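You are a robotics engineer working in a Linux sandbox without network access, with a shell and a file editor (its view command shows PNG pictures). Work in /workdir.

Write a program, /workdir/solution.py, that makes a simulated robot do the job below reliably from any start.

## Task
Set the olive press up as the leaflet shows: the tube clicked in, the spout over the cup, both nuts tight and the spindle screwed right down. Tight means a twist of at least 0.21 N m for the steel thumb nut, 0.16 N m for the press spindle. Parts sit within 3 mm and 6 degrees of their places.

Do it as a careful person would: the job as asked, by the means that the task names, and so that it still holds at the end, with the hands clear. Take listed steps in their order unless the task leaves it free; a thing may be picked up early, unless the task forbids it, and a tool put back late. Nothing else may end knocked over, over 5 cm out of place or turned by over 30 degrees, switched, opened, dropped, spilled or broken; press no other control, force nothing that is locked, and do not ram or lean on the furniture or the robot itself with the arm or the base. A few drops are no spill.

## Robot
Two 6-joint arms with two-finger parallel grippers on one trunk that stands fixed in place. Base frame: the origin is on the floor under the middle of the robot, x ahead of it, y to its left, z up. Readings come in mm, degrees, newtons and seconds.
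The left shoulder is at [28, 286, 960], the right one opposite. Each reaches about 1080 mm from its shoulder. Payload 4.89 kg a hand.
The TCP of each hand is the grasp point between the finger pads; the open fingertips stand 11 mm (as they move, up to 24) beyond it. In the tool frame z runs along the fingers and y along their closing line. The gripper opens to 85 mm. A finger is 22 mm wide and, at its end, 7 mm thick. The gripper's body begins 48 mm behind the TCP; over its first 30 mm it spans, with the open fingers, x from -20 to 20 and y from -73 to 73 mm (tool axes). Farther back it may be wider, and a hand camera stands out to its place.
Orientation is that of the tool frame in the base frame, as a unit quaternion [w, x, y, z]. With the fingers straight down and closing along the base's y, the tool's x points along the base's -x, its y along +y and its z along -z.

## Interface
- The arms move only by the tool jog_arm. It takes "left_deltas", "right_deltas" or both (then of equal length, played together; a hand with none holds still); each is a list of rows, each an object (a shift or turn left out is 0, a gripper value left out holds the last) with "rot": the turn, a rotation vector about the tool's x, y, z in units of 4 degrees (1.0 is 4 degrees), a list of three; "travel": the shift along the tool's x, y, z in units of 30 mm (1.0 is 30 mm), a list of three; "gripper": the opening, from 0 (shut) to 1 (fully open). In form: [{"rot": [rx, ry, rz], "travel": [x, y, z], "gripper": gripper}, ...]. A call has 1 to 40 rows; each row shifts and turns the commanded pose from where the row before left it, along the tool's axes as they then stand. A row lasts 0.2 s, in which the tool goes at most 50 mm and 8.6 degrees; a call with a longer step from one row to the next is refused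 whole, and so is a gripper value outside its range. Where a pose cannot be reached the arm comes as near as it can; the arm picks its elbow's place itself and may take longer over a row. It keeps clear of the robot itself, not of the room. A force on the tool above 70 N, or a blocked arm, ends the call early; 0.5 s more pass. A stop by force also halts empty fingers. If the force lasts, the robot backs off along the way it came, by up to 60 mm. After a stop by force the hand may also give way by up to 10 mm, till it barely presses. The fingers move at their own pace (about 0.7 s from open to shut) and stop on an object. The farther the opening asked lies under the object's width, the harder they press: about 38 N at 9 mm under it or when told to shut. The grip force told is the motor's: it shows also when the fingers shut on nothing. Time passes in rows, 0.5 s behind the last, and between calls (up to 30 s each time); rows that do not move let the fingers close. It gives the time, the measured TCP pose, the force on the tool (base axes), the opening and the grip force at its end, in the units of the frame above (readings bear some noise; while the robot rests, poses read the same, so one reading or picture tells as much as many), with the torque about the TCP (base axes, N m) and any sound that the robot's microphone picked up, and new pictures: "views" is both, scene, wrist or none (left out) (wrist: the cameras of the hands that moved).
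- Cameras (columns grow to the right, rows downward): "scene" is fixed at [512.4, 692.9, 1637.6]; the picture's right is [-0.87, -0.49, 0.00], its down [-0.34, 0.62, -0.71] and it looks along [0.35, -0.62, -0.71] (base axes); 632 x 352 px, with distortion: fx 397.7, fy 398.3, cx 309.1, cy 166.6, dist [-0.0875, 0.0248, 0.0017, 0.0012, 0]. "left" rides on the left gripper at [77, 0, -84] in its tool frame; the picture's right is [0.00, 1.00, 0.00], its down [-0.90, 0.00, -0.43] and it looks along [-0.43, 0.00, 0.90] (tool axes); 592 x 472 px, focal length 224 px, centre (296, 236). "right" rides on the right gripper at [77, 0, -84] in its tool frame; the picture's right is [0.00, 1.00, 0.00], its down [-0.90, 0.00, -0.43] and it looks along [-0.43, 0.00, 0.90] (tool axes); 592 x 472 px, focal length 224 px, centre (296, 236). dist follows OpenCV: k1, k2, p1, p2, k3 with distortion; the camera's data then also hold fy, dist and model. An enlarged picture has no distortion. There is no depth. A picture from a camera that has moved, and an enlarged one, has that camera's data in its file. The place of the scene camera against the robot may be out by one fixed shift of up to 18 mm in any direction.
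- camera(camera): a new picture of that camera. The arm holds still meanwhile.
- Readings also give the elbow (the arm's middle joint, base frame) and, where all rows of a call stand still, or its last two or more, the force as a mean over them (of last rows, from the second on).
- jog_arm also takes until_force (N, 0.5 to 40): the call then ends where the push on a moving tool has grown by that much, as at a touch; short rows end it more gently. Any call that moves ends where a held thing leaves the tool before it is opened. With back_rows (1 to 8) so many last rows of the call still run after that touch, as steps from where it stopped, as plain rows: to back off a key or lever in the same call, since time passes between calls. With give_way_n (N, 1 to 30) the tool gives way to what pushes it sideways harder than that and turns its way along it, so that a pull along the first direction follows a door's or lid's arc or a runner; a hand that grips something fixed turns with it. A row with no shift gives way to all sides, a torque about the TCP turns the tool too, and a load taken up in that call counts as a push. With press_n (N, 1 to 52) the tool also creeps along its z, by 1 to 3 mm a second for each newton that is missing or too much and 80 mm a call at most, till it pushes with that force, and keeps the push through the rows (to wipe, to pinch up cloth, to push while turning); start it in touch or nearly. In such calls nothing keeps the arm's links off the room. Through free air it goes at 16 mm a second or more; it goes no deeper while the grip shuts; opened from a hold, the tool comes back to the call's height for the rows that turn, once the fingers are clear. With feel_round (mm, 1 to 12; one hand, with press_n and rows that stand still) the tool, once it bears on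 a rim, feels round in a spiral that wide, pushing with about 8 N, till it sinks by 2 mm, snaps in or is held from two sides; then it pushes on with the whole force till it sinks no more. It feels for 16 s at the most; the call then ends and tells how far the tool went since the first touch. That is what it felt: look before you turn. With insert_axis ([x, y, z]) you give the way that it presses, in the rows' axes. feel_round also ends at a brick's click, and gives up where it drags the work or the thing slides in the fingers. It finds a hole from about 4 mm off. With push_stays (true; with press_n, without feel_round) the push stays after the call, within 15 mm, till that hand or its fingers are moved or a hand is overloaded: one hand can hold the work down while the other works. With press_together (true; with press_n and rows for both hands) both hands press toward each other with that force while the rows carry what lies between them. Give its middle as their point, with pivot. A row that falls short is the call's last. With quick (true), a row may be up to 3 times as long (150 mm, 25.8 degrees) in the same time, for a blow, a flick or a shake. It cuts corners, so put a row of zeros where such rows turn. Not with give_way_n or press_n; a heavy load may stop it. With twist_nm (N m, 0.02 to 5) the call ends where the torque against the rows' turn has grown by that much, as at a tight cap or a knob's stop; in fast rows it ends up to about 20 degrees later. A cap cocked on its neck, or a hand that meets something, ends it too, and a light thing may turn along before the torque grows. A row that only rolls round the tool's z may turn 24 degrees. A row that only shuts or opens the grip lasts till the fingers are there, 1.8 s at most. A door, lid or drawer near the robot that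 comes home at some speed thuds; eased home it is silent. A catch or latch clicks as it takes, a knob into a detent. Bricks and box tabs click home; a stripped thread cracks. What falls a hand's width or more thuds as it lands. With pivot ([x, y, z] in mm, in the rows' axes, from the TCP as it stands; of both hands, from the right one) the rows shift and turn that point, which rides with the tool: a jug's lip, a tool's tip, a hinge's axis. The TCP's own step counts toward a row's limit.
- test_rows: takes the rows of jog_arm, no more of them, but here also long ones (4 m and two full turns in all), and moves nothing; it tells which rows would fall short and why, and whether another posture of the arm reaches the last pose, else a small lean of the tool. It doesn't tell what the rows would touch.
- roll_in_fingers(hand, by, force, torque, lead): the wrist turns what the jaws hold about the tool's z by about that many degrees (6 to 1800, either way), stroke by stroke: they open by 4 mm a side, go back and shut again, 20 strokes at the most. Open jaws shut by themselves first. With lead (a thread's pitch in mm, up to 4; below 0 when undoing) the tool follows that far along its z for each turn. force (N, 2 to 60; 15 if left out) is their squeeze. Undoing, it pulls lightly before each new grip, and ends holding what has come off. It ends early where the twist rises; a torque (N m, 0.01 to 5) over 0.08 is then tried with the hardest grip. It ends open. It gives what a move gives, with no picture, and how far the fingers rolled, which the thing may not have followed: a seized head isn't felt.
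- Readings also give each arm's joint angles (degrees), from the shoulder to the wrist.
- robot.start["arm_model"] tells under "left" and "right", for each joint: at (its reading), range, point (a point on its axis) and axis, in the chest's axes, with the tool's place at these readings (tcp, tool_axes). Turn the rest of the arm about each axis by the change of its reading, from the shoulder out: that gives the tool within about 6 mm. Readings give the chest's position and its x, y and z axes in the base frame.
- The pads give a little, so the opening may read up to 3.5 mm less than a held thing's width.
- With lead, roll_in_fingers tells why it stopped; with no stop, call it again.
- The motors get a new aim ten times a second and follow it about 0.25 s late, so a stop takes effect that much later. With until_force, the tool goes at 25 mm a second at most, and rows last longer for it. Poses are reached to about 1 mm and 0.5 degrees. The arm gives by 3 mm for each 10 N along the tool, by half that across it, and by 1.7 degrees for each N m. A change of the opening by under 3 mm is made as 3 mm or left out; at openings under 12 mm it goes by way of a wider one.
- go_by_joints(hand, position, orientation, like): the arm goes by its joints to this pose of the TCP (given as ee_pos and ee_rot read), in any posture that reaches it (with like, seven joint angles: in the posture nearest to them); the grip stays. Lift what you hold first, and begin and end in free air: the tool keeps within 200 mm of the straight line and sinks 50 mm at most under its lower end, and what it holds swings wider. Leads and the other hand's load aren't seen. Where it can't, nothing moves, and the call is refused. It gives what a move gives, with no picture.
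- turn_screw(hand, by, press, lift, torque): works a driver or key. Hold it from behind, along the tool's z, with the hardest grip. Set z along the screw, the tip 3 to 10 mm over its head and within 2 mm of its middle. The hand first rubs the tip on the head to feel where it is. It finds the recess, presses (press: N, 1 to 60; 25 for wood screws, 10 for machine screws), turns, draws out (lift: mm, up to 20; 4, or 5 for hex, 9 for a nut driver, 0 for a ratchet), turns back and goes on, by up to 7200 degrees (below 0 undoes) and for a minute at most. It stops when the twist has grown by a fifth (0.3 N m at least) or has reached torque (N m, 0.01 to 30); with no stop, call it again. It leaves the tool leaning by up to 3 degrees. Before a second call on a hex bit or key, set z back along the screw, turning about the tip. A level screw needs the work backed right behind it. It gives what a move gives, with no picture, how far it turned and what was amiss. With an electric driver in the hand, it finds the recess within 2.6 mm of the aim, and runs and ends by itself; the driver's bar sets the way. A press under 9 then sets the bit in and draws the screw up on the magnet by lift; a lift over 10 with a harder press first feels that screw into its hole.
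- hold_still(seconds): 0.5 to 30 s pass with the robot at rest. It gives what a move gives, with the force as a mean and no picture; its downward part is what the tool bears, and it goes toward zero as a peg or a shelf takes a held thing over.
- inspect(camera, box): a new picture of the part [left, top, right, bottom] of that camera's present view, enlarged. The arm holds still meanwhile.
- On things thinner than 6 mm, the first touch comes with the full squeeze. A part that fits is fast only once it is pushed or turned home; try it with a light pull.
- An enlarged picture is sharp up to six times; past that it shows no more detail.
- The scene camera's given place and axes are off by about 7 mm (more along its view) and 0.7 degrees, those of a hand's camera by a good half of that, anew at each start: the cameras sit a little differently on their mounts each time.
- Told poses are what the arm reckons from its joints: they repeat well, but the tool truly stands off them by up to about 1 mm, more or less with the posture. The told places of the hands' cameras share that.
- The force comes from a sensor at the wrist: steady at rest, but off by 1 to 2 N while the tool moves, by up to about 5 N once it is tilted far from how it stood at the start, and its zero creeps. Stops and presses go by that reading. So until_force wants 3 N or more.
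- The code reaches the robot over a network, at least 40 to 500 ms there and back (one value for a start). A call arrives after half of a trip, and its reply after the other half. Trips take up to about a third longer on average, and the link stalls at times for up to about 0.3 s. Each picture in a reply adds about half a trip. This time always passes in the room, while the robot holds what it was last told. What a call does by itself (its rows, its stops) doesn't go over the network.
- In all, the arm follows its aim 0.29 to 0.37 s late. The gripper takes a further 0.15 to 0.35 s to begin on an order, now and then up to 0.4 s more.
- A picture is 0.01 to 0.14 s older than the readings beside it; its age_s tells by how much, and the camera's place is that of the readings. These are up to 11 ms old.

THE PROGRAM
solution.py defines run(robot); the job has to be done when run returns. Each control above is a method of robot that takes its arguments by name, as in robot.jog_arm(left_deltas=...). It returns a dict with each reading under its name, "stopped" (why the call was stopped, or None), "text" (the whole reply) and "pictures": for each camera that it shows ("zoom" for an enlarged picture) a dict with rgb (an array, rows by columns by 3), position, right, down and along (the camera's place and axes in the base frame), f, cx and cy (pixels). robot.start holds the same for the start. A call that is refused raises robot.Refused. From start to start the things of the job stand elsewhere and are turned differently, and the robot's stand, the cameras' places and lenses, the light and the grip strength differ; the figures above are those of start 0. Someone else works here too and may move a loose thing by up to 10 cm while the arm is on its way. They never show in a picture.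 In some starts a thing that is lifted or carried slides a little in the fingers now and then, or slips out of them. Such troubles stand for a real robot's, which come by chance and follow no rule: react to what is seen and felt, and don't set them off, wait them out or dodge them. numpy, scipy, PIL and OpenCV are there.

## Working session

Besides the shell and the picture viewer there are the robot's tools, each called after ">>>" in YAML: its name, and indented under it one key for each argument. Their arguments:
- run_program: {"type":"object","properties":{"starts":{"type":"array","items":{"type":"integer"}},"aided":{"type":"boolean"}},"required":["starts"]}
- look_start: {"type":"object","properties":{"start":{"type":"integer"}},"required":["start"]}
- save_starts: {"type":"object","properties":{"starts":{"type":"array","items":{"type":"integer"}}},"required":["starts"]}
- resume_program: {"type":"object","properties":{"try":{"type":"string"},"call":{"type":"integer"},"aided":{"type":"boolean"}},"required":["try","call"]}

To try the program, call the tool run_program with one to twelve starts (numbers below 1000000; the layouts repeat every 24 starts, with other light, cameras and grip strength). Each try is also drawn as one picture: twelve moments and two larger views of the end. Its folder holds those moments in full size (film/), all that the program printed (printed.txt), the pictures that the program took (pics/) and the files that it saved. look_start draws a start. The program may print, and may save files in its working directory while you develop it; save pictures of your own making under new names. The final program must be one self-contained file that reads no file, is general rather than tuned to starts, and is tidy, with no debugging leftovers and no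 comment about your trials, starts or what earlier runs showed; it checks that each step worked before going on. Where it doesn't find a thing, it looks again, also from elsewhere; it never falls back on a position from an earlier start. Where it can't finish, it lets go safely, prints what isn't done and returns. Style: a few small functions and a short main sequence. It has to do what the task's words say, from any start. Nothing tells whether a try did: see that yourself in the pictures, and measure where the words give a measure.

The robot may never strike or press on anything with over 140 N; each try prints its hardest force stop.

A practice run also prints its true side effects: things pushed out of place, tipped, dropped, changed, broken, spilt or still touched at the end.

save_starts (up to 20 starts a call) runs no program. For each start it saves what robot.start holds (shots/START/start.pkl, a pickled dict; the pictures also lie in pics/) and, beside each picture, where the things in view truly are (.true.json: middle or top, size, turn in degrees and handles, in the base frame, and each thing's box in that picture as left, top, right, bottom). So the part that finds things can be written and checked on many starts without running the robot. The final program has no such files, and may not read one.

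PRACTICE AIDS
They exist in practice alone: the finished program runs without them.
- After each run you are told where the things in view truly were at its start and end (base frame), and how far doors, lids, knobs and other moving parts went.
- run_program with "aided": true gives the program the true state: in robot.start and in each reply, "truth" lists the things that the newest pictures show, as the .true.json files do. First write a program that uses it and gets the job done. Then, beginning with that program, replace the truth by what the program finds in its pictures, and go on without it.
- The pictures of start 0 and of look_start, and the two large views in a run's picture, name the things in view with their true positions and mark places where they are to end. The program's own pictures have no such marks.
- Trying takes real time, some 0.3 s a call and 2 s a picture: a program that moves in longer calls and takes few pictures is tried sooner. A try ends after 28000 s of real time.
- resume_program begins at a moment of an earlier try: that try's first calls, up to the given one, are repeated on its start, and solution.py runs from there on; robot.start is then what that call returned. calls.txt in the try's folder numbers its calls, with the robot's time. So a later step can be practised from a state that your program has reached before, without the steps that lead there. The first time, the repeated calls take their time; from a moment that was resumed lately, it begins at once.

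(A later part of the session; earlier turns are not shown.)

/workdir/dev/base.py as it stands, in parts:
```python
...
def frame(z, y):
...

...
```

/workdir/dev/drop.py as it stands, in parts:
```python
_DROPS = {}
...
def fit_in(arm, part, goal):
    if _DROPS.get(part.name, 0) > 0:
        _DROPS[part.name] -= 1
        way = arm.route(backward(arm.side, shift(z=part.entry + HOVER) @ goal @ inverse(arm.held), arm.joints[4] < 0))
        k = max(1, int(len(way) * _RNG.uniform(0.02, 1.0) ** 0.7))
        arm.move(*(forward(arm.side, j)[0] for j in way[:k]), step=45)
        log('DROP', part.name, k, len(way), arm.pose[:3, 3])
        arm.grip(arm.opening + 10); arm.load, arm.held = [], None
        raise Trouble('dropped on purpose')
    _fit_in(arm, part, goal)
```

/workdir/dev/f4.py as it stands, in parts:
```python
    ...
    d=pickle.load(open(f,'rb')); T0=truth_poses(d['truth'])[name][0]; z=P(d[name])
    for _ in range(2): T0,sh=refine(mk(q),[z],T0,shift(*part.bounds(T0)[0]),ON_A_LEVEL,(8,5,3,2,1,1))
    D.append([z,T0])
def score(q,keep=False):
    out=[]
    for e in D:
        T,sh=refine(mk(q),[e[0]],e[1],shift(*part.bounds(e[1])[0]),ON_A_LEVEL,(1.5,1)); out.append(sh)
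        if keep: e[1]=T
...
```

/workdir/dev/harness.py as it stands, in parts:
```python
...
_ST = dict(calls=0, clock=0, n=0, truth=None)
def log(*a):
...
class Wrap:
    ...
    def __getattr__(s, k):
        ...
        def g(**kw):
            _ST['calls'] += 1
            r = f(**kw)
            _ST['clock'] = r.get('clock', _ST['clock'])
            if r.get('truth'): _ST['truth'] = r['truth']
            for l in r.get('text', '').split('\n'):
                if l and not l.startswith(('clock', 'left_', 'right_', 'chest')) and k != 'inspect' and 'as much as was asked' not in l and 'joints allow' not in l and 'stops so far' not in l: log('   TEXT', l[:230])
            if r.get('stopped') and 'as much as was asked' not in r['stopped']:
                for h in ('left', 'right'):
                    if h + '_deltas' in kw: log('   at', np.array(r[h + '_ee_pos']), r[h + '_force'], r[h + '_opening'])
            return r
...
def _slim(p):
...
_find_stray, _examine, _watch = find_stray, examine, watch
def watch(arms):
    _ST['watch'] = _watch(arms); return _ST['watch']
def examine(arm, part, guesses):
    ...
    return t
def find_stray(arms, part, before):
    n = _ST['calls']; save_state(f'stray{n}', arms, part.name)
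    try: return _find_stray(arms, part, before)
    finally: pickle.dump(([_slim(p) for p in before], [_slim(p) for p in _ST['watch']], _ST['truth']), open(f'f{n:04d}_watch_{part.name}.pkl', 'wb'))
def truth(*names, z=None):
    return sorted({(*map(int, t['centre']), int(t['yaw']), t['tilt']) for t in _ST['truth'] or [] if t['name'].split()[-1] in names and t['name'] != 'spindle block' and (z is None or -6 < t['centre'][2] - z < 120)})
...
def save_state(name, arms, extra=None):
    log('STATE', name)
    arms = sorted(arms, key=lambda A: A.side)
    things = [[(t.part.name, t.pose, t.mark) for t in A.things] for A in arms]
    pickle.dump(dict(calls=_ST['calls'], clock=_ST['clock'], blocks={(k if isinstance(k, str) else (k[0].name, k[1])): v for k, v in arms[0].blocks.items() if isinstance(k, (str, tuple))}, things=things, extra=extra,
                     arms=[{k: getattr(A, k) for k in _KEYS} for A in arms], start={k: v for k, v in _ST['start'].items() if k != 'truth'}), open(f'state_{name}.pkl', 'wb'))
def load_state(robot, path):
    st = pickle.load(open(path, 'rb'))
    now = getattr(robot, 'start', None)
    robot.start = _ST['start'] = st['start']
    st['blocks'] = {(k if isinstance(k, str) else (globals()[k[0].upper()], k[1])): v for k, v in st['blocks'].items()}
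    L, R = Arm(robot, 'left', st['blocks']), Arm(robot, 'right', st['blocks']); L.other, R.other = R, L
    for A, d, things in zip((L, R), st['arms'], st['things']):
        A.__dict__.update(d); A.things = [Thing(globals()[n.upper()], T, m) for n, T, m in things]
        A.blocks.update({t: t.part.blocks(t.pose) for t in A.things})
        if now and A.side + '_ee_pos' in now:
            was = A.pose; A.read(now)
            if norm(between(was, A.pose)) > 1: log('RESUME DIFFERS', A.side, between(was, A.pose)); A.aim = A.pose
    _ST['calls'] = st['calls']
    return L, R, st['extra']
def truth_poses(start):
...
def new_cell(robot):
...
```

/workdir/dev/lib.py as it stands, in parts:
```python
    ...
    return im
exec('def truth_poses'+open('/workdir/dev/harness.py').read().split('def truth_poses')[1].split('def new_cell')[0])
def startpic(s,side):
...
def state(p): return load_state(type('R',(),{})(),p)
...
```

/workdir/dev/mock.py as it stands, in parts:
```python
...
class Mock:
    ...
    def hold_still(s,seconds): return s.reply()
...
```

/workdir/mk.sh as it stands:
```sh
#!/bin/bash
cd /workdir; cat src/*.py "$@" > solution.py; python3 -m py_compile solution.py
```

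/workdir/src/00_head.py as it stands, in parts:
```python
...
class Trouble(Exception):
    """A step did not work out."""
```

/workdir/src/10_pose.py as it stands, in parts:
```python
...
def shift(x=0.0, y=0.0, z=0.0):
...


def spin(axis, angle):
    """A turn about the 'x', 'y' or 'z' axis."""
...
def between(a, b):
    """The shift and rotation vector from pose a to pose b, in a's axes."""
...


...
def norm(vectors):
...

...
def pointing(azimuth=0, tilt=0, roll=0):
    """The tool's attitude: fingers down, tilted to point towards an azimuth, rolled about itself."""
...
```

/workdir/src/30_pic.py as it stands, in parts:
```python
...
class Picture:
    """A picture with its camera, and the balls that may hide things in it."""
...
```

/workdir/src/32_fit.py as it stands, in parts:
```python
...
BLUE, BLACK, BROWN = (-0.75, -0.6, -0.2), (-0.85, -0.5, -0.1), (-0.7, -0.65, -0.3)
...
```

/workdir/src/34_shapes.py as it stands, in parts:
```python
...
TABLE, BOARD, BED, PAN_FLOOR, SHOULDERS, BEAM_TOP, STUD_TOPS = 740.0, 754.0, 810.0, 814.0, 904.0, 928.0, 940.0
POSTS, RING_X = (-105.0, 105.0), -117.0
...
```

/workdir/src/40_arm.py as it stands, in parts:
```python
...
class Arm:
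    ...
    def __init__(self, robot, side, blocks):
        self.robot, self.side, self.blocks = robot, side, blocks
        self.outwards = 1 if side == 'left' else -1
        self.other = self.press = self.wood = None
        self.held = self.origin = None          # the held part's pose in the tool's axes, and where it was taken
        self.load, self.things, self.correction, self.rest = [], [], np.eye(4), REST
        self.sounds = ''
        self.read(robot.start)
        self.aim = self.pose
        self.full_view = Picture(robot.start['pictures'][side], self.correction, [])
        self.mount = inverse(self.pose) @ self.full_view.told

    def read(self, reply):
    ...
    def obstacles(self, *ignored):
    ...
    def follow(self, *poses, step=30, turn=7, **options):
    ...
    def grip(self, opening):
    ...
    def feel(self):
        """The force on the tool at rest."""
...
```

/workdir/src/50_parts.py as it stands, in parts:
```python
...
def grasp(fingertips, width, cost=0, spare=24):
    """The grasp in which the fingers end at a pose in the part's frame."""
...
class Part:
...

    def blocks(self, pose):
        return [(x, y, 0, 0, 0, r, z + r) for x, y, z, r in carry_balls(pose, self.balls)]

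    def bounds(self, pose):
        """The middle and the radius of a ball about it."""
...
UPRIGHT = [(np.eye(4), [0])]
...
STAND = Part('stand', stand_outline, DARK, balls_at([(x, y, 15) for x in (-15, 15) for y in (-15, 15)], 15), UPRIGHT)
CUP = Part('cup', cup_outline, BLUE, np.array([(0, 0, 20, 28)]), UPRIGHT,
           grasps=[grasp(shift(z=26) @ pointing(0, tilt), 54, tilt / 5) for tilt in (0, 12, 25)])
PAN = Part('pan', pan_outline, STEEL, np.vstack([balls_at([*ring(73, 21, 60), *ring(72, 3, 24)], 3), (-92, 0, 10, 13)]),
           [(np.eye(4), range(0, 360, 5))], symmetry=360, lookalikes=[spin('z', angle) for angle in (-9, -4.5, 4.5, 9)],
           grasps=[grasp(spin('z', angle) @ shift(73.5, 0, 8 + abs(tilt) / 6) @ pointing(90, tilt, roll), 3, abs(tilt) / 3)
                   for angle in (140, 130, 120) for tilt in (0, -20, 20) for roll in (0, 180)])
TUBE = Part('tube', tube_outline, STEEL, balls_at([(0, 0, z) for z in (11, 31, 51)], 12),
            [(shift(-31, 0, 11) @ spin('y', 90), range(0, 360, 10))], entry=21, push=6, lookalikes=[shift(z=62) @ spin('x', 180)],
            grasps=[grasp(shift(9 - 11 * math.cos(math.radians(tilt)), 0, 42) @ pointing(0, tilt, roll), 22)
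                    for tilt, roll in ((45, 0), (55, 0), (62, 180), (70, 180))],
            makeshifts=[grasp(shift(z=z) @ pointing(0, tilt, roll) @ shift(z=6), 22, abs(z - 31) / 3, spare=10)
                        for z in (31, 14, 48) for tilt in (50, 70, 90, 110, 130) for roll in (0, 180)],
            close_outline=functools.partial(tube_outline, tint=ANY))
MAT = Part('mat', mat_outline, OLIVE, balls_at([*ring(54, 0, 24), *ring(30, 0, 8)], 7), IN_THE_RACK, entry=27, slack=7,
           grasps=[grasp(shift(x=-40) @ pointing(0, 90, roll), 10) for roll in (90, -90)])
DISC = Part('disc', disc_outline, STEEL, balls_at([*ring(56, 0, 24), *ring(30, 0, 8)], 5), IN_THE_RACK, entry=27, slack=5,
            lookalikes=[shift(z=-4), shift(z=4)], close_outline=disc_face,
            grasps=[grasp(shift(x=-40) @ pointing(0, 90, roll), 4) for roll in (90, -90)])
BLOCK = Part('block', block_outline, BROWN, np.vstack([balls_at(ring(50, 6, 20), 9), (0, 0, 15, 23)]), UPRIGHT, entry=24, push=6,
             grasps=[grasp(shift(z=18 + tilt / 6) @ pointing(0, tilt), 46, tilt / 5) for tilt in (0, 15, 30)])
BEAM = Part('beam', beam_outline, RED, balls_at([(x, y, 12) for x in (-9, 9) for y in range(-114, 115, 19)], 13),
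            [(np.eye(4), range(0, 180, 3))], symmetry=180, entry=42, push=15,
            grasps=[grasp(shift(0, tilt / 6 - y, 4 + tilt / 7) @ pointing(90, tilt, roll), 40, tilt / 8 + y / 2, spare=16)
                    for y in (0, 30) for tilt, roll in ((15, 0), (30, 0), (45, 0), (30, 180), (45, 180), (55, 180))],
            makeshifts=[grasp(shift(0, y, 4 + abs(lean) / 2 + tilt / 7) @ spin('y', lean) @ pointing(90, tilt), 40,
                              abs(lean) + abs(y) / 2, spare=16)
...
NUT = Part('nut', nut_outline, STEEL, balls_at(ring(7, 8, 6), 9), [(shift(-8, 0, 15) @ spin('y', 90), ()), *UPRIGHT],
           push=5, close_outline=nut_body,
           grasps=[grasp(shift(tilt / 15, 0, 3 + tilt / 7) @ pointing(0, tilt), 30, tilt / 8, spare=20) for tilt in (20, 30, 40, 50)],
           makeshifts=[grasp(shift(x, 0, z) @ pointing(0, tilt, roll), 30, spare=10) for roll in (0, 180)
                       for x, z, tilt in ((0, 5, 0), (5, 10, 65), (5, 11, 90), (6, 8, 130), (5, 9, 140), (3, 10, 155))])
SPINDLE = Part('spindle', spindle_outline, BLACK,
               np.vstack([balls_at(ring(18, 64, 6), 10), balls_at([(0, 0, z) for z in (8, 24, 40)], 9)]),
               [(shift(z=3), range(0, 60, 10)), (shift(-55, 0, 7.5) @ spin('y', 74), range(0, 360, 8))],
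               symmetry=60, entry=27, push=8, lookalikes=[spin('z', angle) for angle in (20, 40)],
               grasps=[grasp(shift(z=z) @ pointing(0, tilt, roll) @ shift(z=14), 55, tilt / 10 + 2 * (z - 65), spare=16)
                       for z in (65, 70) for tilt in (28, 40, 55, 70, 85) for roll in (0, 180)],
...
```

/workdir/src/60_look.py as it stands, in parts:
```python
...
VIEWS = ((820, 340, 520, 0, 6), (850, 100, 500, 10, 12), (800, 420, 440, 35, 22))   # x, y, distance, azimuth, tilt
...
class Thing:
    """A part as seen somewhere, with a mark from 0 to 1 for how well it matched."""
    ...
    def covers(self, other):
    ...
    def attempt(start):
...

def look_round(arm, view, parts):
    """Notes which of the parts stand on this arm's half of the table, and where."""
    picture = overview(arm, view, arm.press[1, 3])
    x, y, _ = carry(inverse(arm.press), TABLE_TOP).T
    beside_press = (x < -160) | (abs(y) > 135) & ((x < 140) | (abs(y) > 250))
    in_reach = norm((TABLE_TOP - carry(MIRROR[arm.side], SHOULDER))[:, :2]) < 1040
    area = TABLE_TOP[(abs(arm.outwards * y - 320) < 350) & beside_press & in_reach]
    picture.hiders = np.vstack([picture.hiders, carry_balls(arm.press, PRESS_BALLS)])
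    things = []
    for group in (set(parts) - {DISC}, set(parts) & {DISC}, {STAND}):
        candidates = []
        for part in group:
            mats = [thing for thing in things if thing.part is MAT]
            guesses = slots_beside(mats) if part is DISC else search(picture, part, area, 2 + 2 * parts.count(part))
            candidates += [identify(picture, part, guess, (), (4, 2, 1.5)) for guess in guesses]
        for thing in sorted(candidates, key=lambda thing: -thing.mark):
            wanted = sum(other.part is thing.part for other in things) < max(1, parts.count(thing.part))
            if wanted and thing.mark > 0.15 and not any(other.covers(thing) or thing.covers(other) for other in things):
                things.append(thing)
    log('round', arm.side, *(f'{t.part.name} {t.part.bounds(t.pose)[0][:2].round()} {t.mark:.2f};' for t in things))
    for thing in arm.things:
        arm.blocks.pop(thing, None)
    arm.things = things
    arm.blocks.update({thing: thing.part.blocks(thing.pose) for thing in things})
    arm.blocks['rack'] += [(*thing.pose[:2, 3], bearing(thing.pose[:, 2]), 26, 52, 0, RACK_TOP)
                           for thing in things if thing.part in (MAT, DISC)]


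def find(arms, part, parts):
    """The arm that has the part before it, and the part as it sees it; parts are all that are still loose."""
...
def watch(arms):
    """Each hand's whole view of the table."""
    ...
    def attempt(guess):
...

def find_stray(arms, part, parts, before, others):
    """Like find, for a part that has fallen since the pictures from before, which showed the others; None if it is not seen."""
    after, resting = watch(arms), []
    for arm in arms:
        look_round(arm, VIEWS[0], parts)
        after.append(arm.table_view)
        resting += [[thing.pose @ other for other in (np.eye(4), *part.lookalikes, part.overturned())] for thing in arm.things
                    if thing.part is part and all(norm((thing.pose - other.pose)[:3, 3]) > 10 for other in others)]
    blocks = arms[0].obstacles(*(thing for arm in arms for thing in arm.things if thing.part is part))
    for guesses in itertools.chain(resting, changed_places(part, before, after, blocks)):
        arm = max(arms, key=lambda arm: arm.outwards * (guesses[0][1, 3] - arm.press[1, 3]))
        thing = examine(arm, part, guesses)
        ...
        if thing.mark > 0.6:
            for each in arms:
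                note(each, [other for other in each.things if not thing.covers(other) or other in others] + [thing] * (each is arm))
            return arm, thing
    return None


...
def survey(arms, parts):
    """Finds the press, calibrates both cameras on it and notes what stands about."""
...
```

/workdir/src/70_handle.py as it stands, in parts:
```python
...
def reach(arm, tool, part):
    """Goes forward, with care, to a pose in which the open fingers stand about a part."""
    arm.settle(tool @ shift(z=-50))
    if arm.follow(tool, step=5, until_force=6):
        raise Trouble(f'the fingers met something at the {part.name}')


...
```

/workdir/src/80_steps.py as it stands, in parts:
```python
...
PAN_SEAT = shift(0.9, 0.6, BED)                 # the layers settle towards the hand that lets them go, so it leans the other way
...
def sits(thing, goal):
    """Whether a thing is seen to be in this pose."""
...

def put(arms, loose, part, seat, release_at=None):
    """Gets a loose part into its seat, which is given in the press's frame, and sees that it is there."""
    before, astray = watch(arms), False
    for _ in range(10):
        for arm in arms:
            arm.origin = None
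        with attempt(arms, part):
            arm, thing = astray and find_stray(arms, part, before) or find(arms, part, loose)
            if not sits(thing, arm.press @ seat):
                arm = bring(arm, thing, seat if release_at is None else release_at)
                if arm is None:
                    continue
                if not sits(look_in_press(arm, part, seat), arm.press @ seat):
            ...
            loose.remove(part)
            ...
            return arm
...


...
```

```bash
cd /workdir && python3 - <<'E'
p='src/60_look.py'; s=open(p).read()
s=s.replace('''    for thing in arm.things:
        arm.blocks.pop(thing, None)
    arm.things = things
    arm.blocks.update({thing: thing.part.blocks(thing.pose) for thing in things})
''','''    note(arm, things)
    if view == VIEWS[0]:
        arm.table_view = picture
''')
s=s.replace('''def look_round(arm, view, parts):''','''def note(arm, things):
    """These are now the things on this arm's half of the table."""
    for thing in arm.things:
        arm.blocks.pop(thing, None)
    arm.things = things
    arm.blocks.update({thing: thing.part.blocks(thing.pose) for thing in things})


def look_round(arm, view, parts):''')
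s=s.replace('''            for each in arms:
                note(each, [other for other in each.things if not thing.covers(other) or other in others] + [thing] * (each is arm))
''','''            for each in arms:
                same = [other for other in each.things if thing.covers(other) and (other.part is part or other.mark < 0.3)]
                note(each, [other for other in each.things if other not in same] + [thing] * (each is arm))
''')
open(p,'w').write(s)

p='src/50_parts.py'; s=open(p).read()
s=s.replace('''    def blocks(self, pose):''','''    def overturned(self):
        """Its pose upside down on the same spot, in its own frame."""
        return shift(z=2 * self.bounds(np.eye(4))[0][2]) @ spin('x', 180)

    def blocks(self, pose):''')
open(p,'w').write(s)

p='src/40_arm.py'; s=open(p).read()
s=s.replace("self.other = self.press = self.wood = None","self.other = self.press = self.wood = self.table_view = None")
open(p,'w').write(s)

p='src/70_handle.py'; s=open(p).read()
s=s.replace('''    if arm.follow(tool, step=5, until_force=6):
        raise Trouble(f'the fingers met something at the {part.name}')
''','''    for _ in range(2):
        if not arm.follow(tool, step=5, until_force=6) or norm(between(arm.pose, tool)[:3]) < 2.5:
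            return
        log('touch', between(tool, arm.pose), arm.force)
    raise Trouble(f'the fingers met something at the {part.name}')
''')
open(p,'w').write(s)

p='src/80_steps.py'; s=open(p).read()
a=s.index('def put('); b=s.index('            if not sits(thing, arm.press @ seat):')
s=s[:a]+'''def put(arms, loose, part, seat, release_at=None):
    """Gets a loose part into its seat, which is given in the press's frame, and sees that it is there."""
    press_views, before, astray = watch(arms), None, False
    for _ in range(10):
        for arm in arms:
            arm.origin = None
        with attempt(arms, part):
            arm, thing = astray and find_stray(arms, part, loose, *before) or find(arms, part, loose)
            if not astray:
                before = (press_views + [each.table_view for each in arms],
                          [other for each in arms for other in each.things if other is not thing])
'''+s[b:]
open(p,'w').write(s)

p='dev/harness.py'; s=open(p).read()
a=s.index('def find_stray(arms, part, before):'); b=s.index('def truth(')
s=s[:a]+'''def find_stray(arms, part, parts, before, others):
    n = _ST['calls']; save_state(f'stray{n}', arms, part.name)
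    try: return _find_stray(arms, part, parts, before, others)
    finally: pickle.dump(([_slim(p) for p in before], [_slim(p) for p in _ST['watch'] + [A.table_view for A in arms]], _ST['truth']), open(f'f{n:04d}_watch_{part.name}.pkl', 'wb'))
'''+s[b:]
s=s.replace("_ST['watch'] = _watch(arms); return _ST['watch']","_ST['watch'] = _watch(arms); return list(_ST['watch'])")
s=s.replace("""            if r.get('stopped') and 'as much as was asked' not in r['stopped']:""","""            if r.get('stopped') and ('as much as was asked' not in r['stopped'] or 'until_force' in kw):""")
s=s.replace("arms=[{k: getattr(A, k) for k in _KEYS} for A in arms],","arms=[{k: getattr(A, k) for k in _KEYS} for A in arms], views=[_slim(A.table_view) for A in arms],")
s=s.replace("""    _ST['calls'] = st['calls']
""","""    for A, d in zip((L, R), st.get('views', ())):
        A.table_view = Picture.__new__(Picture); A.table_view.__dict__.update(d); A.table_view.rgb = d['rgb'].astype(np.float32)
    _ST['calls'] = st['calls']
""")
open(p,'w').write(s)
E
sed -n '/^def put/,/^def press_down/p' src/80_steps.py; ./mk.sh dev/harness.py dev/full.py
```

```text
def put(arms, loose, part, seat, release_at=None):
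    """Gets a loose part into its seat, which is given in the press's frame, and sees that it is there."""
    press_views, before, astray = watch(arms), None, False
    for _ in range(10):
        for arm in arms:
            arm.origin = None
        with attempt(arms, part):
            arm, thing = astray and find_stray(arms, part, loose, *before) or find(arms, part, loose)
            if not astray:
                before = (press_views + [each.table_view for each in arms],
                          [other for each in arms for other in each.things if other is not thing])
            if not sits(thing, arm.press @ seat):
                arm = bring(arm, thing, seat if release_at is None else release_at)
                if arm is None:
                    continue
                if not sits(look_in_press(arm, part, seat), arm.press @ seat):
                    raise Trouble(f'the {part.name} does not sit right')
            loose.remove(part)
            arm.blocks.pop(thing, None)
            arm.blocks[part, len(loose)] = part.blocks(arm.press @ seat)
            save_state(f'{13 - len(loose)}{part.name}', arms, [p.name for p in loose])
            return arm
        astray = astray or any(arm.origin is not None for arm in arms)
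    raise Trouble(f'the {part.name} is not in its place')


def press_down(arm, top):
```

```bash
cd /workdir && python3 - <<'E'
p='src/50_parts.py'; s=open(p).read()
s=s.replace('''CUP = Part('cup', cup_outline, BLUE, np.array([(0, 0, 20, 28)]), UPRIGHT,
           grasps=[grasp(shift(z=26) @ pointing(0, tilt), 54, tilt / 5) for tilt in (0, 12, 25)])''','''CUP = Part('cup', cup_outline, BLUE, np.array([(0, 0, 23, 28)]), [(shift(-23, 0, 22) @ spin('y', 84), ()), *UPRIGHT],
           grasps=[grasp(shift(z=26) @ pointing(0, tilt), 54, tilt / 5) for tilt in (0, 12, 25)],
           makeshifts=[grasp(shift(z=z) @ pointing(0, tilt, roll) @ shift(z=10), 51, spare=16)
                       for z, tilt in ((30, 40), (30, 50), (30, 85), (22, 130), (22, 140)) for roll in (0, 180)])''')
s=s.replace('''            makeshifts=[grasp(shift(z=z) @ pointing(0, tilt, roll) @ shift(z=6), 22, abs(z - 31) / 3, spare=10)
                        for z in (31, 14, 48) for tilt in (50, 70, 90, 110, 130) for roll in (0, 180)],''','''            makeshifts=[grasp(shift(z=z) @ spin('x', skew) @ pointing(0, tilt, roll) @ shift(z=6), 22,
                              abs(z - 31) / 3 + abs(skew), spare=10 + abs(skew) / 2)
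                        for z, skew in ((31, 0), (14, 0), (48, 0), (31, -25), (31, 25))
                        for tilt in (40, 55, 70, 90, 110, 125, 140) for roll in (0, 180)],''')
open(p,'w').write(s)
p='dev/drop.py'; s=open(p).read()
s=s.replace("arm.grip(arm.opening + 10)","arm.grip(arm.opening + (40 if part in (MAT, DISC) else 12))")
s=s.replace("arm.load, arm.held = [], None\n","arm.load, arm.held = [], None; arm.robot.hold_still(seconds=2); arm.feel()\n")
open(p,'w').write(s)
E
cat > dev/dB.py <<'E'
def run(robot):
    import traceback
    robot = Wrap(robot)
    L, R = new_cell(robot); arms = (R, L)
    loose = [CUP, PAN, TUBE, MAT, MAT, DISC, MAT, MAT, BLOCK, BEAM, NUT, NUT, SPINDLE]
    def step(part, *a):
        _DROPS[part.name] = 1
        try: arm = put(arms, loose, part, *a); log('PUT', part.name); return arm
        except Exception: log('FAILED', traceback.format_exc()[-500:])
    survey(arms, loose)
    step(CUP, shift(RING_X, 0, BOARD))
    step(PAN, PAN_SEAT)
    step(BLOCK, shift(z=PAN_FLOOR + 16))
    if step(BEAM, shift(z=SHOULDERS)):
        for y in POSTS: step(NUT, shift(0, y, BEAM_TOP + 7.5))
        step(SPINDLE, shift(z=907))
E
cat > dev/g6.py <<'E'
exec(open('/workdir/dev/lib.py').read())
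import time
L,R,_=state('runs/030_start3/state_stray160.pkl')
seat=L.press@shift(z=815)
rng=np.random.default_rng(0)
for (x,y,yaw) in [(991,92,-20),(991,92,70),(1000,250,0),(1030,250,90),(960,-50+110,0),(740,60,0),(780,-50+95,90),(700,0,90),(600,200,40),(1050,400,45)]:
    t0=time.time()
    th=Thing(TUBE,shift(x,y,751)@spin('z',yaw)@spin('y',90)@shift(z=-31),1)
    r=None
    for arm,pl in itertools.product((L,R),(plan_move,plan_shift)):
        p=pl(arm,th,seat,arm.obstacles('table',*[t for t in L.things if t.part is TUBE]))
        if p: r=(arm.side,pl.__name__,round(p.ease),p.grasp.cost); break
    print(x,y,yaw,r,f'{time.time()-t0:.1f}')
E
python3 dev/g6.py
```

```text
991 92 -20 ('left', 'plan_shift', 99, 0.0) 1.4
991 92 70 ('left', 'plan_shift', 51, 25.0) 1.4
1000 250 0 ('left', 'plan_shift', 97, 5.666666666666667) 1.3
1030 250 90 ('left', 'plan_shift', 65, 25.0) 1.5
960 60 0 None 2.4
740 60 0 None 3.2
780 45 90 None 3.5
700 0 90 None 4.0
600 200 40 ('left', 'plan_move', 108, 0) 0.2
1050 400 45 None 2.0
```

```bash
cd /workdir && ./mk.sh dev/harness.py dev/drop.py dev/dB.py
```

```text
(no output)
```

>>> run_program:
  starts: [0,1,2,8,10,13]
  aided: true

```text
start 0: the program ran to its end; ended at 5521 s after 1971 calls; force stops 0; side effects: press block was dropped, not set down; press pan was dropped, not set down; press beam was dropped, not set down; picture: runs/031_start0/film.png
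truly, at the start (base frame, mm): blue tasting cup middle [898.0, 396.0, 763.0], turned -112.0 degrees; spouted oil pan middle [830.0, 234.0, 752.0], turned -97.0 degrees; woven press mat middle [927.0, -250.0, 806.0], turned -16.0 degrees; woven press mat middle [913.0, -300.0, 806.0], turned -16.0 degrees; steel press disc middle [871.0, -450.0, 806.0], turned -16.0 degrees; woven press mat middle [899.0, -350.0, 806.0], turned -16.0 degrees; woven press mat middle [885.0, -400.0, 806.0], turned -16.0 degrees; wooden pressure block middle [708.0, -277.0, 758.0], turned -121.0 degrees; red cross beam middle [1030.0, 297.0, 752.0], turned 66.0 degrees; centre tube middle [692.0, 248.0, 751.0], turned 73.0 degrees; steel thumb nut middle [656.0, -437.0, 748.0], turned -103.0 degrees; steel thumb nut middle [723.0, -400.0, 748.0], turned -131.0 degrees; press spindle middle [727.0, -472.0, 781.0], turned -97.0 degrees
truly, at the end (base frame, mm): 
Mishap: dropped on purpose.
Mishap: dropped on purpose.
Mishap: the fingers met something at the pan.
Mishap: the fingers met something at the pan.
Mishap: the fingers met something at the pan.
Mishap: the fingers met something at the pan.
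Mishap: the fingers met something at the pan.
Mishap: the fingers met something at the pan.
Mishap: the fingers met something at the pan.
Mishap: the fingers met something at the pan.
Mishap: the fingers met something at the pan.
Mishap: the right arm did not get through (stopped in row 4 (right hand): the held thing left the tool; the commanded pose is now the measured one).
Mishap: dropped on purpose.
Mishap: the block was not found.
Mishap: the block was not found.
Mishap: the block was not found.
Mishap: the block was not found.
Mishap: the block was not found.
Mishap: the block was not found.
Mishap: the block was not found.
Mishap: the block was not found.
Mishap: dropped on purpose.
Mishap: there is no way to take the beam.
Mishap: the beam was not found.
Mishap: there is no way to take the beam.
Mishap: the beam was not found.
Mishap: there is no way to take the beam.
Mishap: the beam was not found.
Mishap: the beam was not found.
Mishap: the beam was not found.

start 1: the program ran to its end; ended at 3574 s after 1339 calls; force stops 0; side effects: press beam was dropped, not set down; press spindle was dropped, not set down; press block was dropped, not set down; press nut2 was dropped, not set down; press pan was dropped, not set down; picture: runs/031_start1/film.png
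truly, at the start (base frame, mm): blue tasting cup middle [796.0, 456.0, 763.0], turned 71.0 degrees; spouted oil pan middle [726.0, 211.0, 752.0], turned -81.0 degrees; woven press mat middle [933.0, -246.0, 806.0], turned -5.0 degrees; woven press mat middle [928.0, -297.0, 806.0], turned -5.0 degrees; steel press disc middle [914.0, -453.0, 806.0], turned -5.0 degrees; woven press mat middle [923.0, -349.0, 806.0], turned -5.0 degrees; woven press mat middle [919.0, -401.0, 806.0], turned -5.0 degrees; wooden pressure block middle [713.0, -242.0, 758.0], turned -143.0 degrees; red cross beam middle [977.0, 360.0, 752.0], turned -155.0 degrees; centre tube middle [696.0, 414.0, 751.0], turned 80.0 degrees; steel thumb nut middle [679.0, -410.0, 748.0], turned 164.0 degrees; steel thumb nut middle [755.0, -359.0, 748.0], turned -71.0 degrees; press spindle middle [774.0, -566.0, 757.0], turned -114.0 degrees
truly, at the end (base frame, mm): blue tasting cup middle [754.0, -50.0, 777.0], turned 164.0 degrees; spouted oil pan middle [857.0, -50.0, 822.0], turned -93.0 degrees; woven press mat middle [933.0, -246.0, 808.0], turned -5.0 degrees; woven press mat middle [930.0, -298.0, 806.0], turned -5.0 degrees; steel press disc middle [914.0, -453.0, 808.0], turned -5.0 degrees; woven press mat middle [925.0, -349.0, 806.0], turned -5.0 degrees; woven press mat middle [919.0, -401.0, 808.0], turned -5.0 degrees; wooden pressure block middle [866.0, -49.0, 832.0], turned 164.0 degrees; red cross beam middle [871.0, -50.0, 916.0], turned -90.0 degrees; centre tube middle [696.0, 414.0, 751.0], turned 80.0 degrees; steel thumb nut middle [870.0, -155.0, 944.0], turned 174.0 degrees; steel thumb nut middle [870.0, 55.0, 944.0], turned -43.0 degrees; press spindle middle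 [871.0, -50.0, 943.0], turned 26.0 degrees; spindle block middle [750.0, -462.0, 755.0], turned -90.0 degrees
Mishap: dropped on purpose.
Mishap: dropped on purpose.
Mishap: there is no way to take the pan.
Mishap: there is no way to take the pan.
Mishap: dropped on purpose.
Mishap: the block was not found.
Mishap: the block was not found.
Mishap: the block was not found.
Mishap: the block was not found.
Mishap: the block was not found.
Mishap: the block was not found.
Mishap: the block was not found.
Mishap: the block was not found.
Mishap: dropped on purpose.
Mishap: dropped on purpose.
Mishap: dropped on purpose.
Mishap: dropped on purpose.

start 2: the program ran to its end; ended at 5658 s after 2046 calls; force stops 0; side effects: press block was dropped, not set down; press nut2 was dropped, not set down; press spindle was dropped, not set down; press beam was dropped, not set down; press pan was dropped, not set down; picture: runs/031_start2/film.png
truly, at the start (base frame, mm): blue tasting cup middle [851.0, 450.0, 763.0], turned -118.0 degrees; spouted oil pan middle [719.0, 306.0, 752.0], turned -80.0 degrees; woven press mat middle [916.0, -132.0, 806.0], turned 5.0 degrees; woven press mat middle [921.0, -184.0, 806.0], turned 5.0 degrees; steel press disc middle [936.0, -339.0, 806.0], turned 5.0 degrees; woven press mat middle [926.0, -236.0, 806.0], turned 5.0 degrees; woven press mat middle [931.0, -288.0, 806.0], turned 5.0 degrees; wooden pressure block middle [659.0, -138.0, 758.0], turned -17.0 degrees; red cross beam middle [990.0, 434.0, 752.0], turned 90.0 degrees; centre tube middle [735.0, 498.0, 751.0], turned -74.0 degrees; steel thumb nut middle [646.0, -257.0, 748.0], turned 146.0 degrees; steel thumb nut middle [779.0, -250.0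, 748.0], turned 120.0 degrees; press spindle middle [721.0, -377.0, 776.0], turned 80.0 degrees; spindle block middle [685.0, -370.0, 755.0], turned -108.0 degrees
truly, at the end (base frame, mm): blue tasting cup middle [1188.0, 223.0, 765.0], turned -52.0 degrees; spouted oil pan middle [750.0, -25.0, 791.0], turned 92.0 degrees; woven press mat middle [916.0, -132.0, 808.0], turned 5.0 degrees; woven press mat middle [921.0, -184.0, 808.0], turned 5.0 degrees; steel press disc middle [936.0, -339.0, 806.0], turned 5.0 degrees; woven press mat middle [926.0, -236.0, 808.0], turned 5.0 degrees; woven press mat middle [931.0, -288.0, 808.0], turned 5.0 degrees; wooden pressure block middle [873.0, 51.0, 828.0], turned -40.0 degrees; red cross beam middle [869.0, 50.0, 916.0], turned -90.0 degrees; centre tube middle [732.0, 517.0, 751.0], turned 146.0 degrees; steel thumb nut middle [870.0, 155.0, 944.0], turned 165.0 degrees; steel thumb nut middle [851.0, -112.0, 757.0], turned -155.0 degrees; press spindle middle [869.0, 50.0, 943.0], turned -92.0 degrees; spindle block middle [685.0, -370.0, 755.0], turned -108.0 degrees
Mishap: dropped on purpose.
Mishap: dropped on purpose.
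Mishap: the pan was not found.
Mishap: the pan was not found.
Mishap: the pan was not found.
Mishap: the pan was not found.
Mishap: the pan was not found.
Mishap: the pan was not found.
Mishap: the pan was not found.
Mishap: the pan was not found.
Mishap: the pan was not found.
Mishap: dropped on purpose.
Mishap: the block does not sit right.
Mishap: the block was not found.
Mishap: the block was not found.
Mishap: the block was not found.
Mishap: the block does not sit right.
Mishap: the block does not sit right.
Mishap: the block does not sit right.
Mishap: the block was not found.
Mishap: the block was not found.
Mishap: dropped on purpose.
Mishap: dropped on purpose.
Mishap: the fingers missed the nut.
Mishap: there is no way to take the nut.
Mishap: the fingers met something at the nut.
Mishap: the fingers missed the nut.
Mishap: the fingers missed the nut.
Mishap: the fingers missed the nut.
Mishap: there is no way to take the nut.
Mishap: there is no way to take the nut.
Mishap: the fingers missed the nut.
Mishap: dropped on purpose.
Mishap: dropped on purpose.

start 8: the program ran to its end; ended at 3434 s after 1441 calls; force stops 7, the hardest at 205 N; side effects: none; picture: runs/031_start8/film.png
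truly, at the start (base frame, mm): blue tasting cup middle [926.0, 401.0, 763.0], turned -28.0 degrees; spouted oil pan middle [788.0, 182.0, 752.0], turned 33.0 degrees; woven press mat middle [910.0, -283.0, 806.0], turned 2.0 degrees; woven press mat middle [912.0, -335.0, 806.0], turned 2.0 degrees; steel press disc middle [919.0, -491.0, 806.0], turned 2.0 degrees; woven press mat middle [915.0, -387.0, 806.0], turned 2.0 degrees; woven press mat middle [917.0, -439.0, 806.0], turned 2.0 degrees; wooden pressure block middle [752.0, -267.0, 758.0], turned -171.0 degrees; red cross beam middle [1021.0, 125.0, 752.0], turned -65.0 degrees; centre tube middle [787.0, 438.0, 751.0], turned 67.0 degrees; steel thumb nut middle [691.0, -385.0, 748.0], turned 115.0 degrees; steel thumb nut middle [806.0, -387.0, 748.0], turned 74.0 degrees; press spindle middle [716.0, -482.0, 757.0], turned 33.0 degrees; spindle block middle [756.0, -455.0, 755.0], turned -88.0 degrees
truly, at the end (base frame, mm): blue tasting cup middle [803.0, -50.0, 777.0], turned -49.0 degrees; spouted oil pan middle [904.0, -50.0, 822.0], turned -90.0 degrees; woven press mat middle [910.0, -283.0, 806.0], turned 2.0 degrees; woven press mat middle [912.0, -335.0, 806.0], turned 2.0 degrees; steel press disc middle [919.0, -491.0, 806.0], turned 2.0 degrees; woven press mat middle [915.0, -387.0, 806.0], turned 2.0 degrees; woven press mat middle [917.0, -439.0, 806.0], turned 2.0 degrees; wooden pressure block middle [914.0, -48.0, 832.0], turned -156.0 degrees; red cross beam middle [1042.0, 102.0, 752.0], turned -61.0 degrees; centre tube middle [787.0, 438.0, 751.0], turned 67.0 degrees; steel thumb nut middle [691.0, -385.0, 748.0], turned 115.0 degrees; steel thumb nut middle [806.0,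 -387.0, 748.0], turned 74.0 degrees; press spindle middle [716.0, -482.0, 757.0], turned 33.0 degrees; leaflet middle [1217.0, -31.0, 873.0], turned -89.0 degrees; spindle block middle [756.0, -455.0, 755.0], turned -88.0 degrees; mat rack middle [915.0, -387.0, 761.0], turned -88.0 degrees
Mishap: dropped on purpose.
Mishap: dropped on purpose.
Mishap: dropped on purpose.
Mishap: the block was not found.
Mishap: the block was not found.
Mishap: the block was not found.
Mishap: the block was not found.
Mishap: the block was not found.
Mishap: the block was not found.
Mishap: the block was not found.
Mishap: the block was not found.
Mishap: the block was not found.
Mishap: dropped on purpose.
Mishap: the left arm did not get through (stopped in row 11 (left hand): the force on the tool passed its limit at 112 N (the readings are from after the stop); the commanded pose is now the measured one).
Mishap: the left arm did not get through (stopped in row 11 (left hand): the force on the tool passed its limit at 83 N (the readings are from after the stop); the commanded pose is now the measured one).
Mishap: the left arm did not get through (stopped in row 11 (left hand): the force on the tool passed its limit at 205 N (the readings are from after the stop); the commanded pose is now the measured one).
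Mishap: the left arm did not get through (stopped in row 11 (left hand): the force on the tool passed its limit at 93 N (the readings are from after the stop); the commanded pose is now the measured one).
Mishap: the left arm did not get through (stopped in row 11 (left hand): the force on the tool passed its limit at 86 N (the readings are from after the stop); the commanded pose is now the measured one).
Mishap: out of reach of the left arm.
Mishap: out of reach of the left arm.
Mishap: the left arm did not get through (stopped in row 11 (left hand): the force on the tool passed its limit at 85 N (the readings are from after the stop); the commanded pose is now the measured one).
Mishap: the left arm did not get through (stopped in row 11 (left hand): the force on the tool passed its limit at 94 N (the readings are from after the stop); the commanded pose is now the measured one).

start 10: the program ran to its end; ended at 3003 s after 1356 calls; force stops 0; side effects: press beam was dropped, not set down; press block was dropped, not set down; press nut1 was dropped, not set down; press spindle was dropped, not set down; picture: runs/031_start10/film.png
truly, at the start (base frame, mm): blue tasting cup middle [839.0, 324.0, 763.0], turned 126.0 degrees; spouted oil pan middle [735.0, 153.0, 752.0], turned -80.0 degrees; woven press mat middle [939.0, -331.0, 806.0], turned -11.0 degrees; woven press mat middle [930.0, -383.0, 806.0], turned -11.0 degrees; steel press disc middle [901.0, -536.0, 806.0], turned -11.0 degrees; woven press mat middle [920.0, -434.0, 806.0], turned -11.0 degrees; woven press mat middle [910.0, -485.0, 806.0], turned -11.0 degrees; wooden pressure block middle [656.0, -328.0, 758.0], turned 35.0 degrees; red cross beam middle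 [972.0, 232.0, 752.0], turned 99.0 degrees; centre tube middle [762.0, 424.0, 751.0], turned 75.0 degrees; steel thumb nut middle [665.0, -491.0, 748.0], turned -102.0 degrees; steel thumb nut middle [784.0, -367.0, 748.0], turned 3.0 degrees; press spindle middle [779.0, -498.0, 781.0], turned -90.0 degrees
truly, at the end (base frame, mm): blue tasting cup middle [754.0, -101.0, 777.0], turned 124.0 degrees; spouted oil pan middle [854.0, -100.0, 822.0], turned -88.0 degrees; woven press mat middle [939.0, -331.0, 806.0], turned -11.0 degrees; woven press mat middle [930.0, -383.0, 806.0], turned -11.0 degrees; steel press disc middle [901.0, -536.0, 806.0], turned -11.0 degrees; woven press mat middle [920.0, -434.0, 806.0], turned -11.0 degrees; woven press mat middle [910.0, -485.0, 806.0], turned -11.0 degrees; wooden pressure block middle [871.0, -99.0, 832.0], turned 54.0 degrees; red cross beam middle [869.0, -100.0, 916.0], turned 90.0 degrees; centre tube middle [762.0, 424.0, 751.0], turned 75.0 degrees; steel thumb nut middle [870.0, 5.0, 944.0], turned -52.0 degrees; steel thumb nut middle [870.0, -205.0, 944.0], turned -106.0 degrees; press spindle middle [870.0, -99.0, 915.0], turned -87.0 degrees; spindle block middle [779.0, -498.0, 755.0], turned -90.0 degrees
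Mishap: dropped on purpose.
Mishap: dropped on purpose.
Mishap: dropped on purpose.
Mishap: dropped on purpose.
Mishap: dropped on purpose.
Mishap: the nut does not sit right.
Mishap: dropped on purpose.
Mishap: dropped on purpose.
Mishap: the spindle was not found.
Mishap: the spindle was not found.
Mishap: the spindle does not sit right.
Mishap: the spindle was not found.
Mishap: the spindle was not found.
Mishap: the spindle does not sit right.
Mishap: the spindle was not found.
Mishap: the spindle does not sit right.
Mishap: the spindle does not sit right.

start 13: the program ran to its end; ended at 3494 s after 1378 calls; force stops 0; side effects: none; picture: runs/031_start13/film.png
truly, at the start (base frame, mm): blue tasting cup middle [765.0, 334.0, 763.0], turned 104.0 degrees; spouted oil pan middle [742.0, 188.0, 752.0], turned -87.0 degrees; woven press mat middle [907.0, -261.0, 806.0], turned -2.0 degrees; woven press mat middle [905.0, -313.0, 806.0], turned -2.0 degrees; steel press disc middle [901.0, -469.0, 806.0], turned -2.0 degrees; woven press mat middle [904.0, -365.0, 806.0], turned -2.0 degrees; woven press mat middle [902.0, -417.0, 806.0], turned -2.0 degrees; wooden pressure block middle [726.0, -252.0, 758.0], turned -122.0 degrees; red cross beam middle [942.0, 264.0, 752.0], turned -56.0 degrees; centre tube middle [635.0, 322.0, 751.0], turned 176.0 degrees; steel thumb nut middle [778.0, -581.0, 748.0], turned -50.0 degrees; steel thumb nut middle [718.0, -381.0, 748.0], turned -159.0 degrees; press spindle middle [876.0, -604.0, 757.0], turned -180.0 degrees
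truly, at the end (base frame, mm): blue tasting cup middle [754.0, -50.0, 777.0], turned 115.0 degrees; spouted oil pan middle [855.0, -50.0, 822.0], turned -90.0 degrees; woven press mat middle [907.0, -261.0, 806.0], turned -2.0 degrees; woven press mat middle [905.0, -313.0, 806.0], turned -2.0 degrees; steel press disc middle [900.0, -469.0, 806.0], turned -2.0 degrees; woven press mat middle [904.0, -365.0, 806.0], turned -2.0 degrees; woven press mat middle [902.0, -417.0, 806.0], turned -2.0 degrees; wooden pressure block middle [872.0, -52.0, 832.0], turned -138.0 degrees; red cross beam middle [870.0, -51.0, 916.0], turned -90.0 degrees; centre tube middle [635.0, 322.0, 751.0], turned 176.0 degrees; steel thumb nut middle [871.0, -289.0, 779.0], turned -15.0 degrees; steel thumb nut middle [870.0, -155.0, 944.0], turned -57.0 degrees; press spindle middle [870.0, -51.0, 943.0], turned 77.0 degrees
Mishap: dropped on purpose.
Mishap: dropped on purpose.
Mishap: dropped on purpose.
Mishap: the block was not found.
Mishap: the block was not found.
Mishap: the block was not found.
Mishap: the block was not found.
Mishap: the block was not found.
Mishap: the block was not found.
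Mishap: the block was not found.
Mishap: the block was not found.
Mishap: the block was not found.
Mishap: dropped on purpose.
Mishap: dropped on purpose.
Mishap: the right arm did not get through (stopped in row 16 (right hand): the held thing left the tool; the commanded pose is now the measured one).
Mishap: there is no way to take the nut.
Mishap: there is no way to take the nut.
Mishap: there is no way to take the nut.
Mishap: there is no way to take the nut.
Mishap: there is no way to take the nut.
Mishap: there is no way to take the nut.
Mishap: there is no way to take the nut.
Mishap: there is no way to take the nut.
Mishap: there is no way to take the nut.
Mishap: there is no way to take the nut.
Mishap: there is no way to take the nut.
Mishap: dropped on purpose.
```

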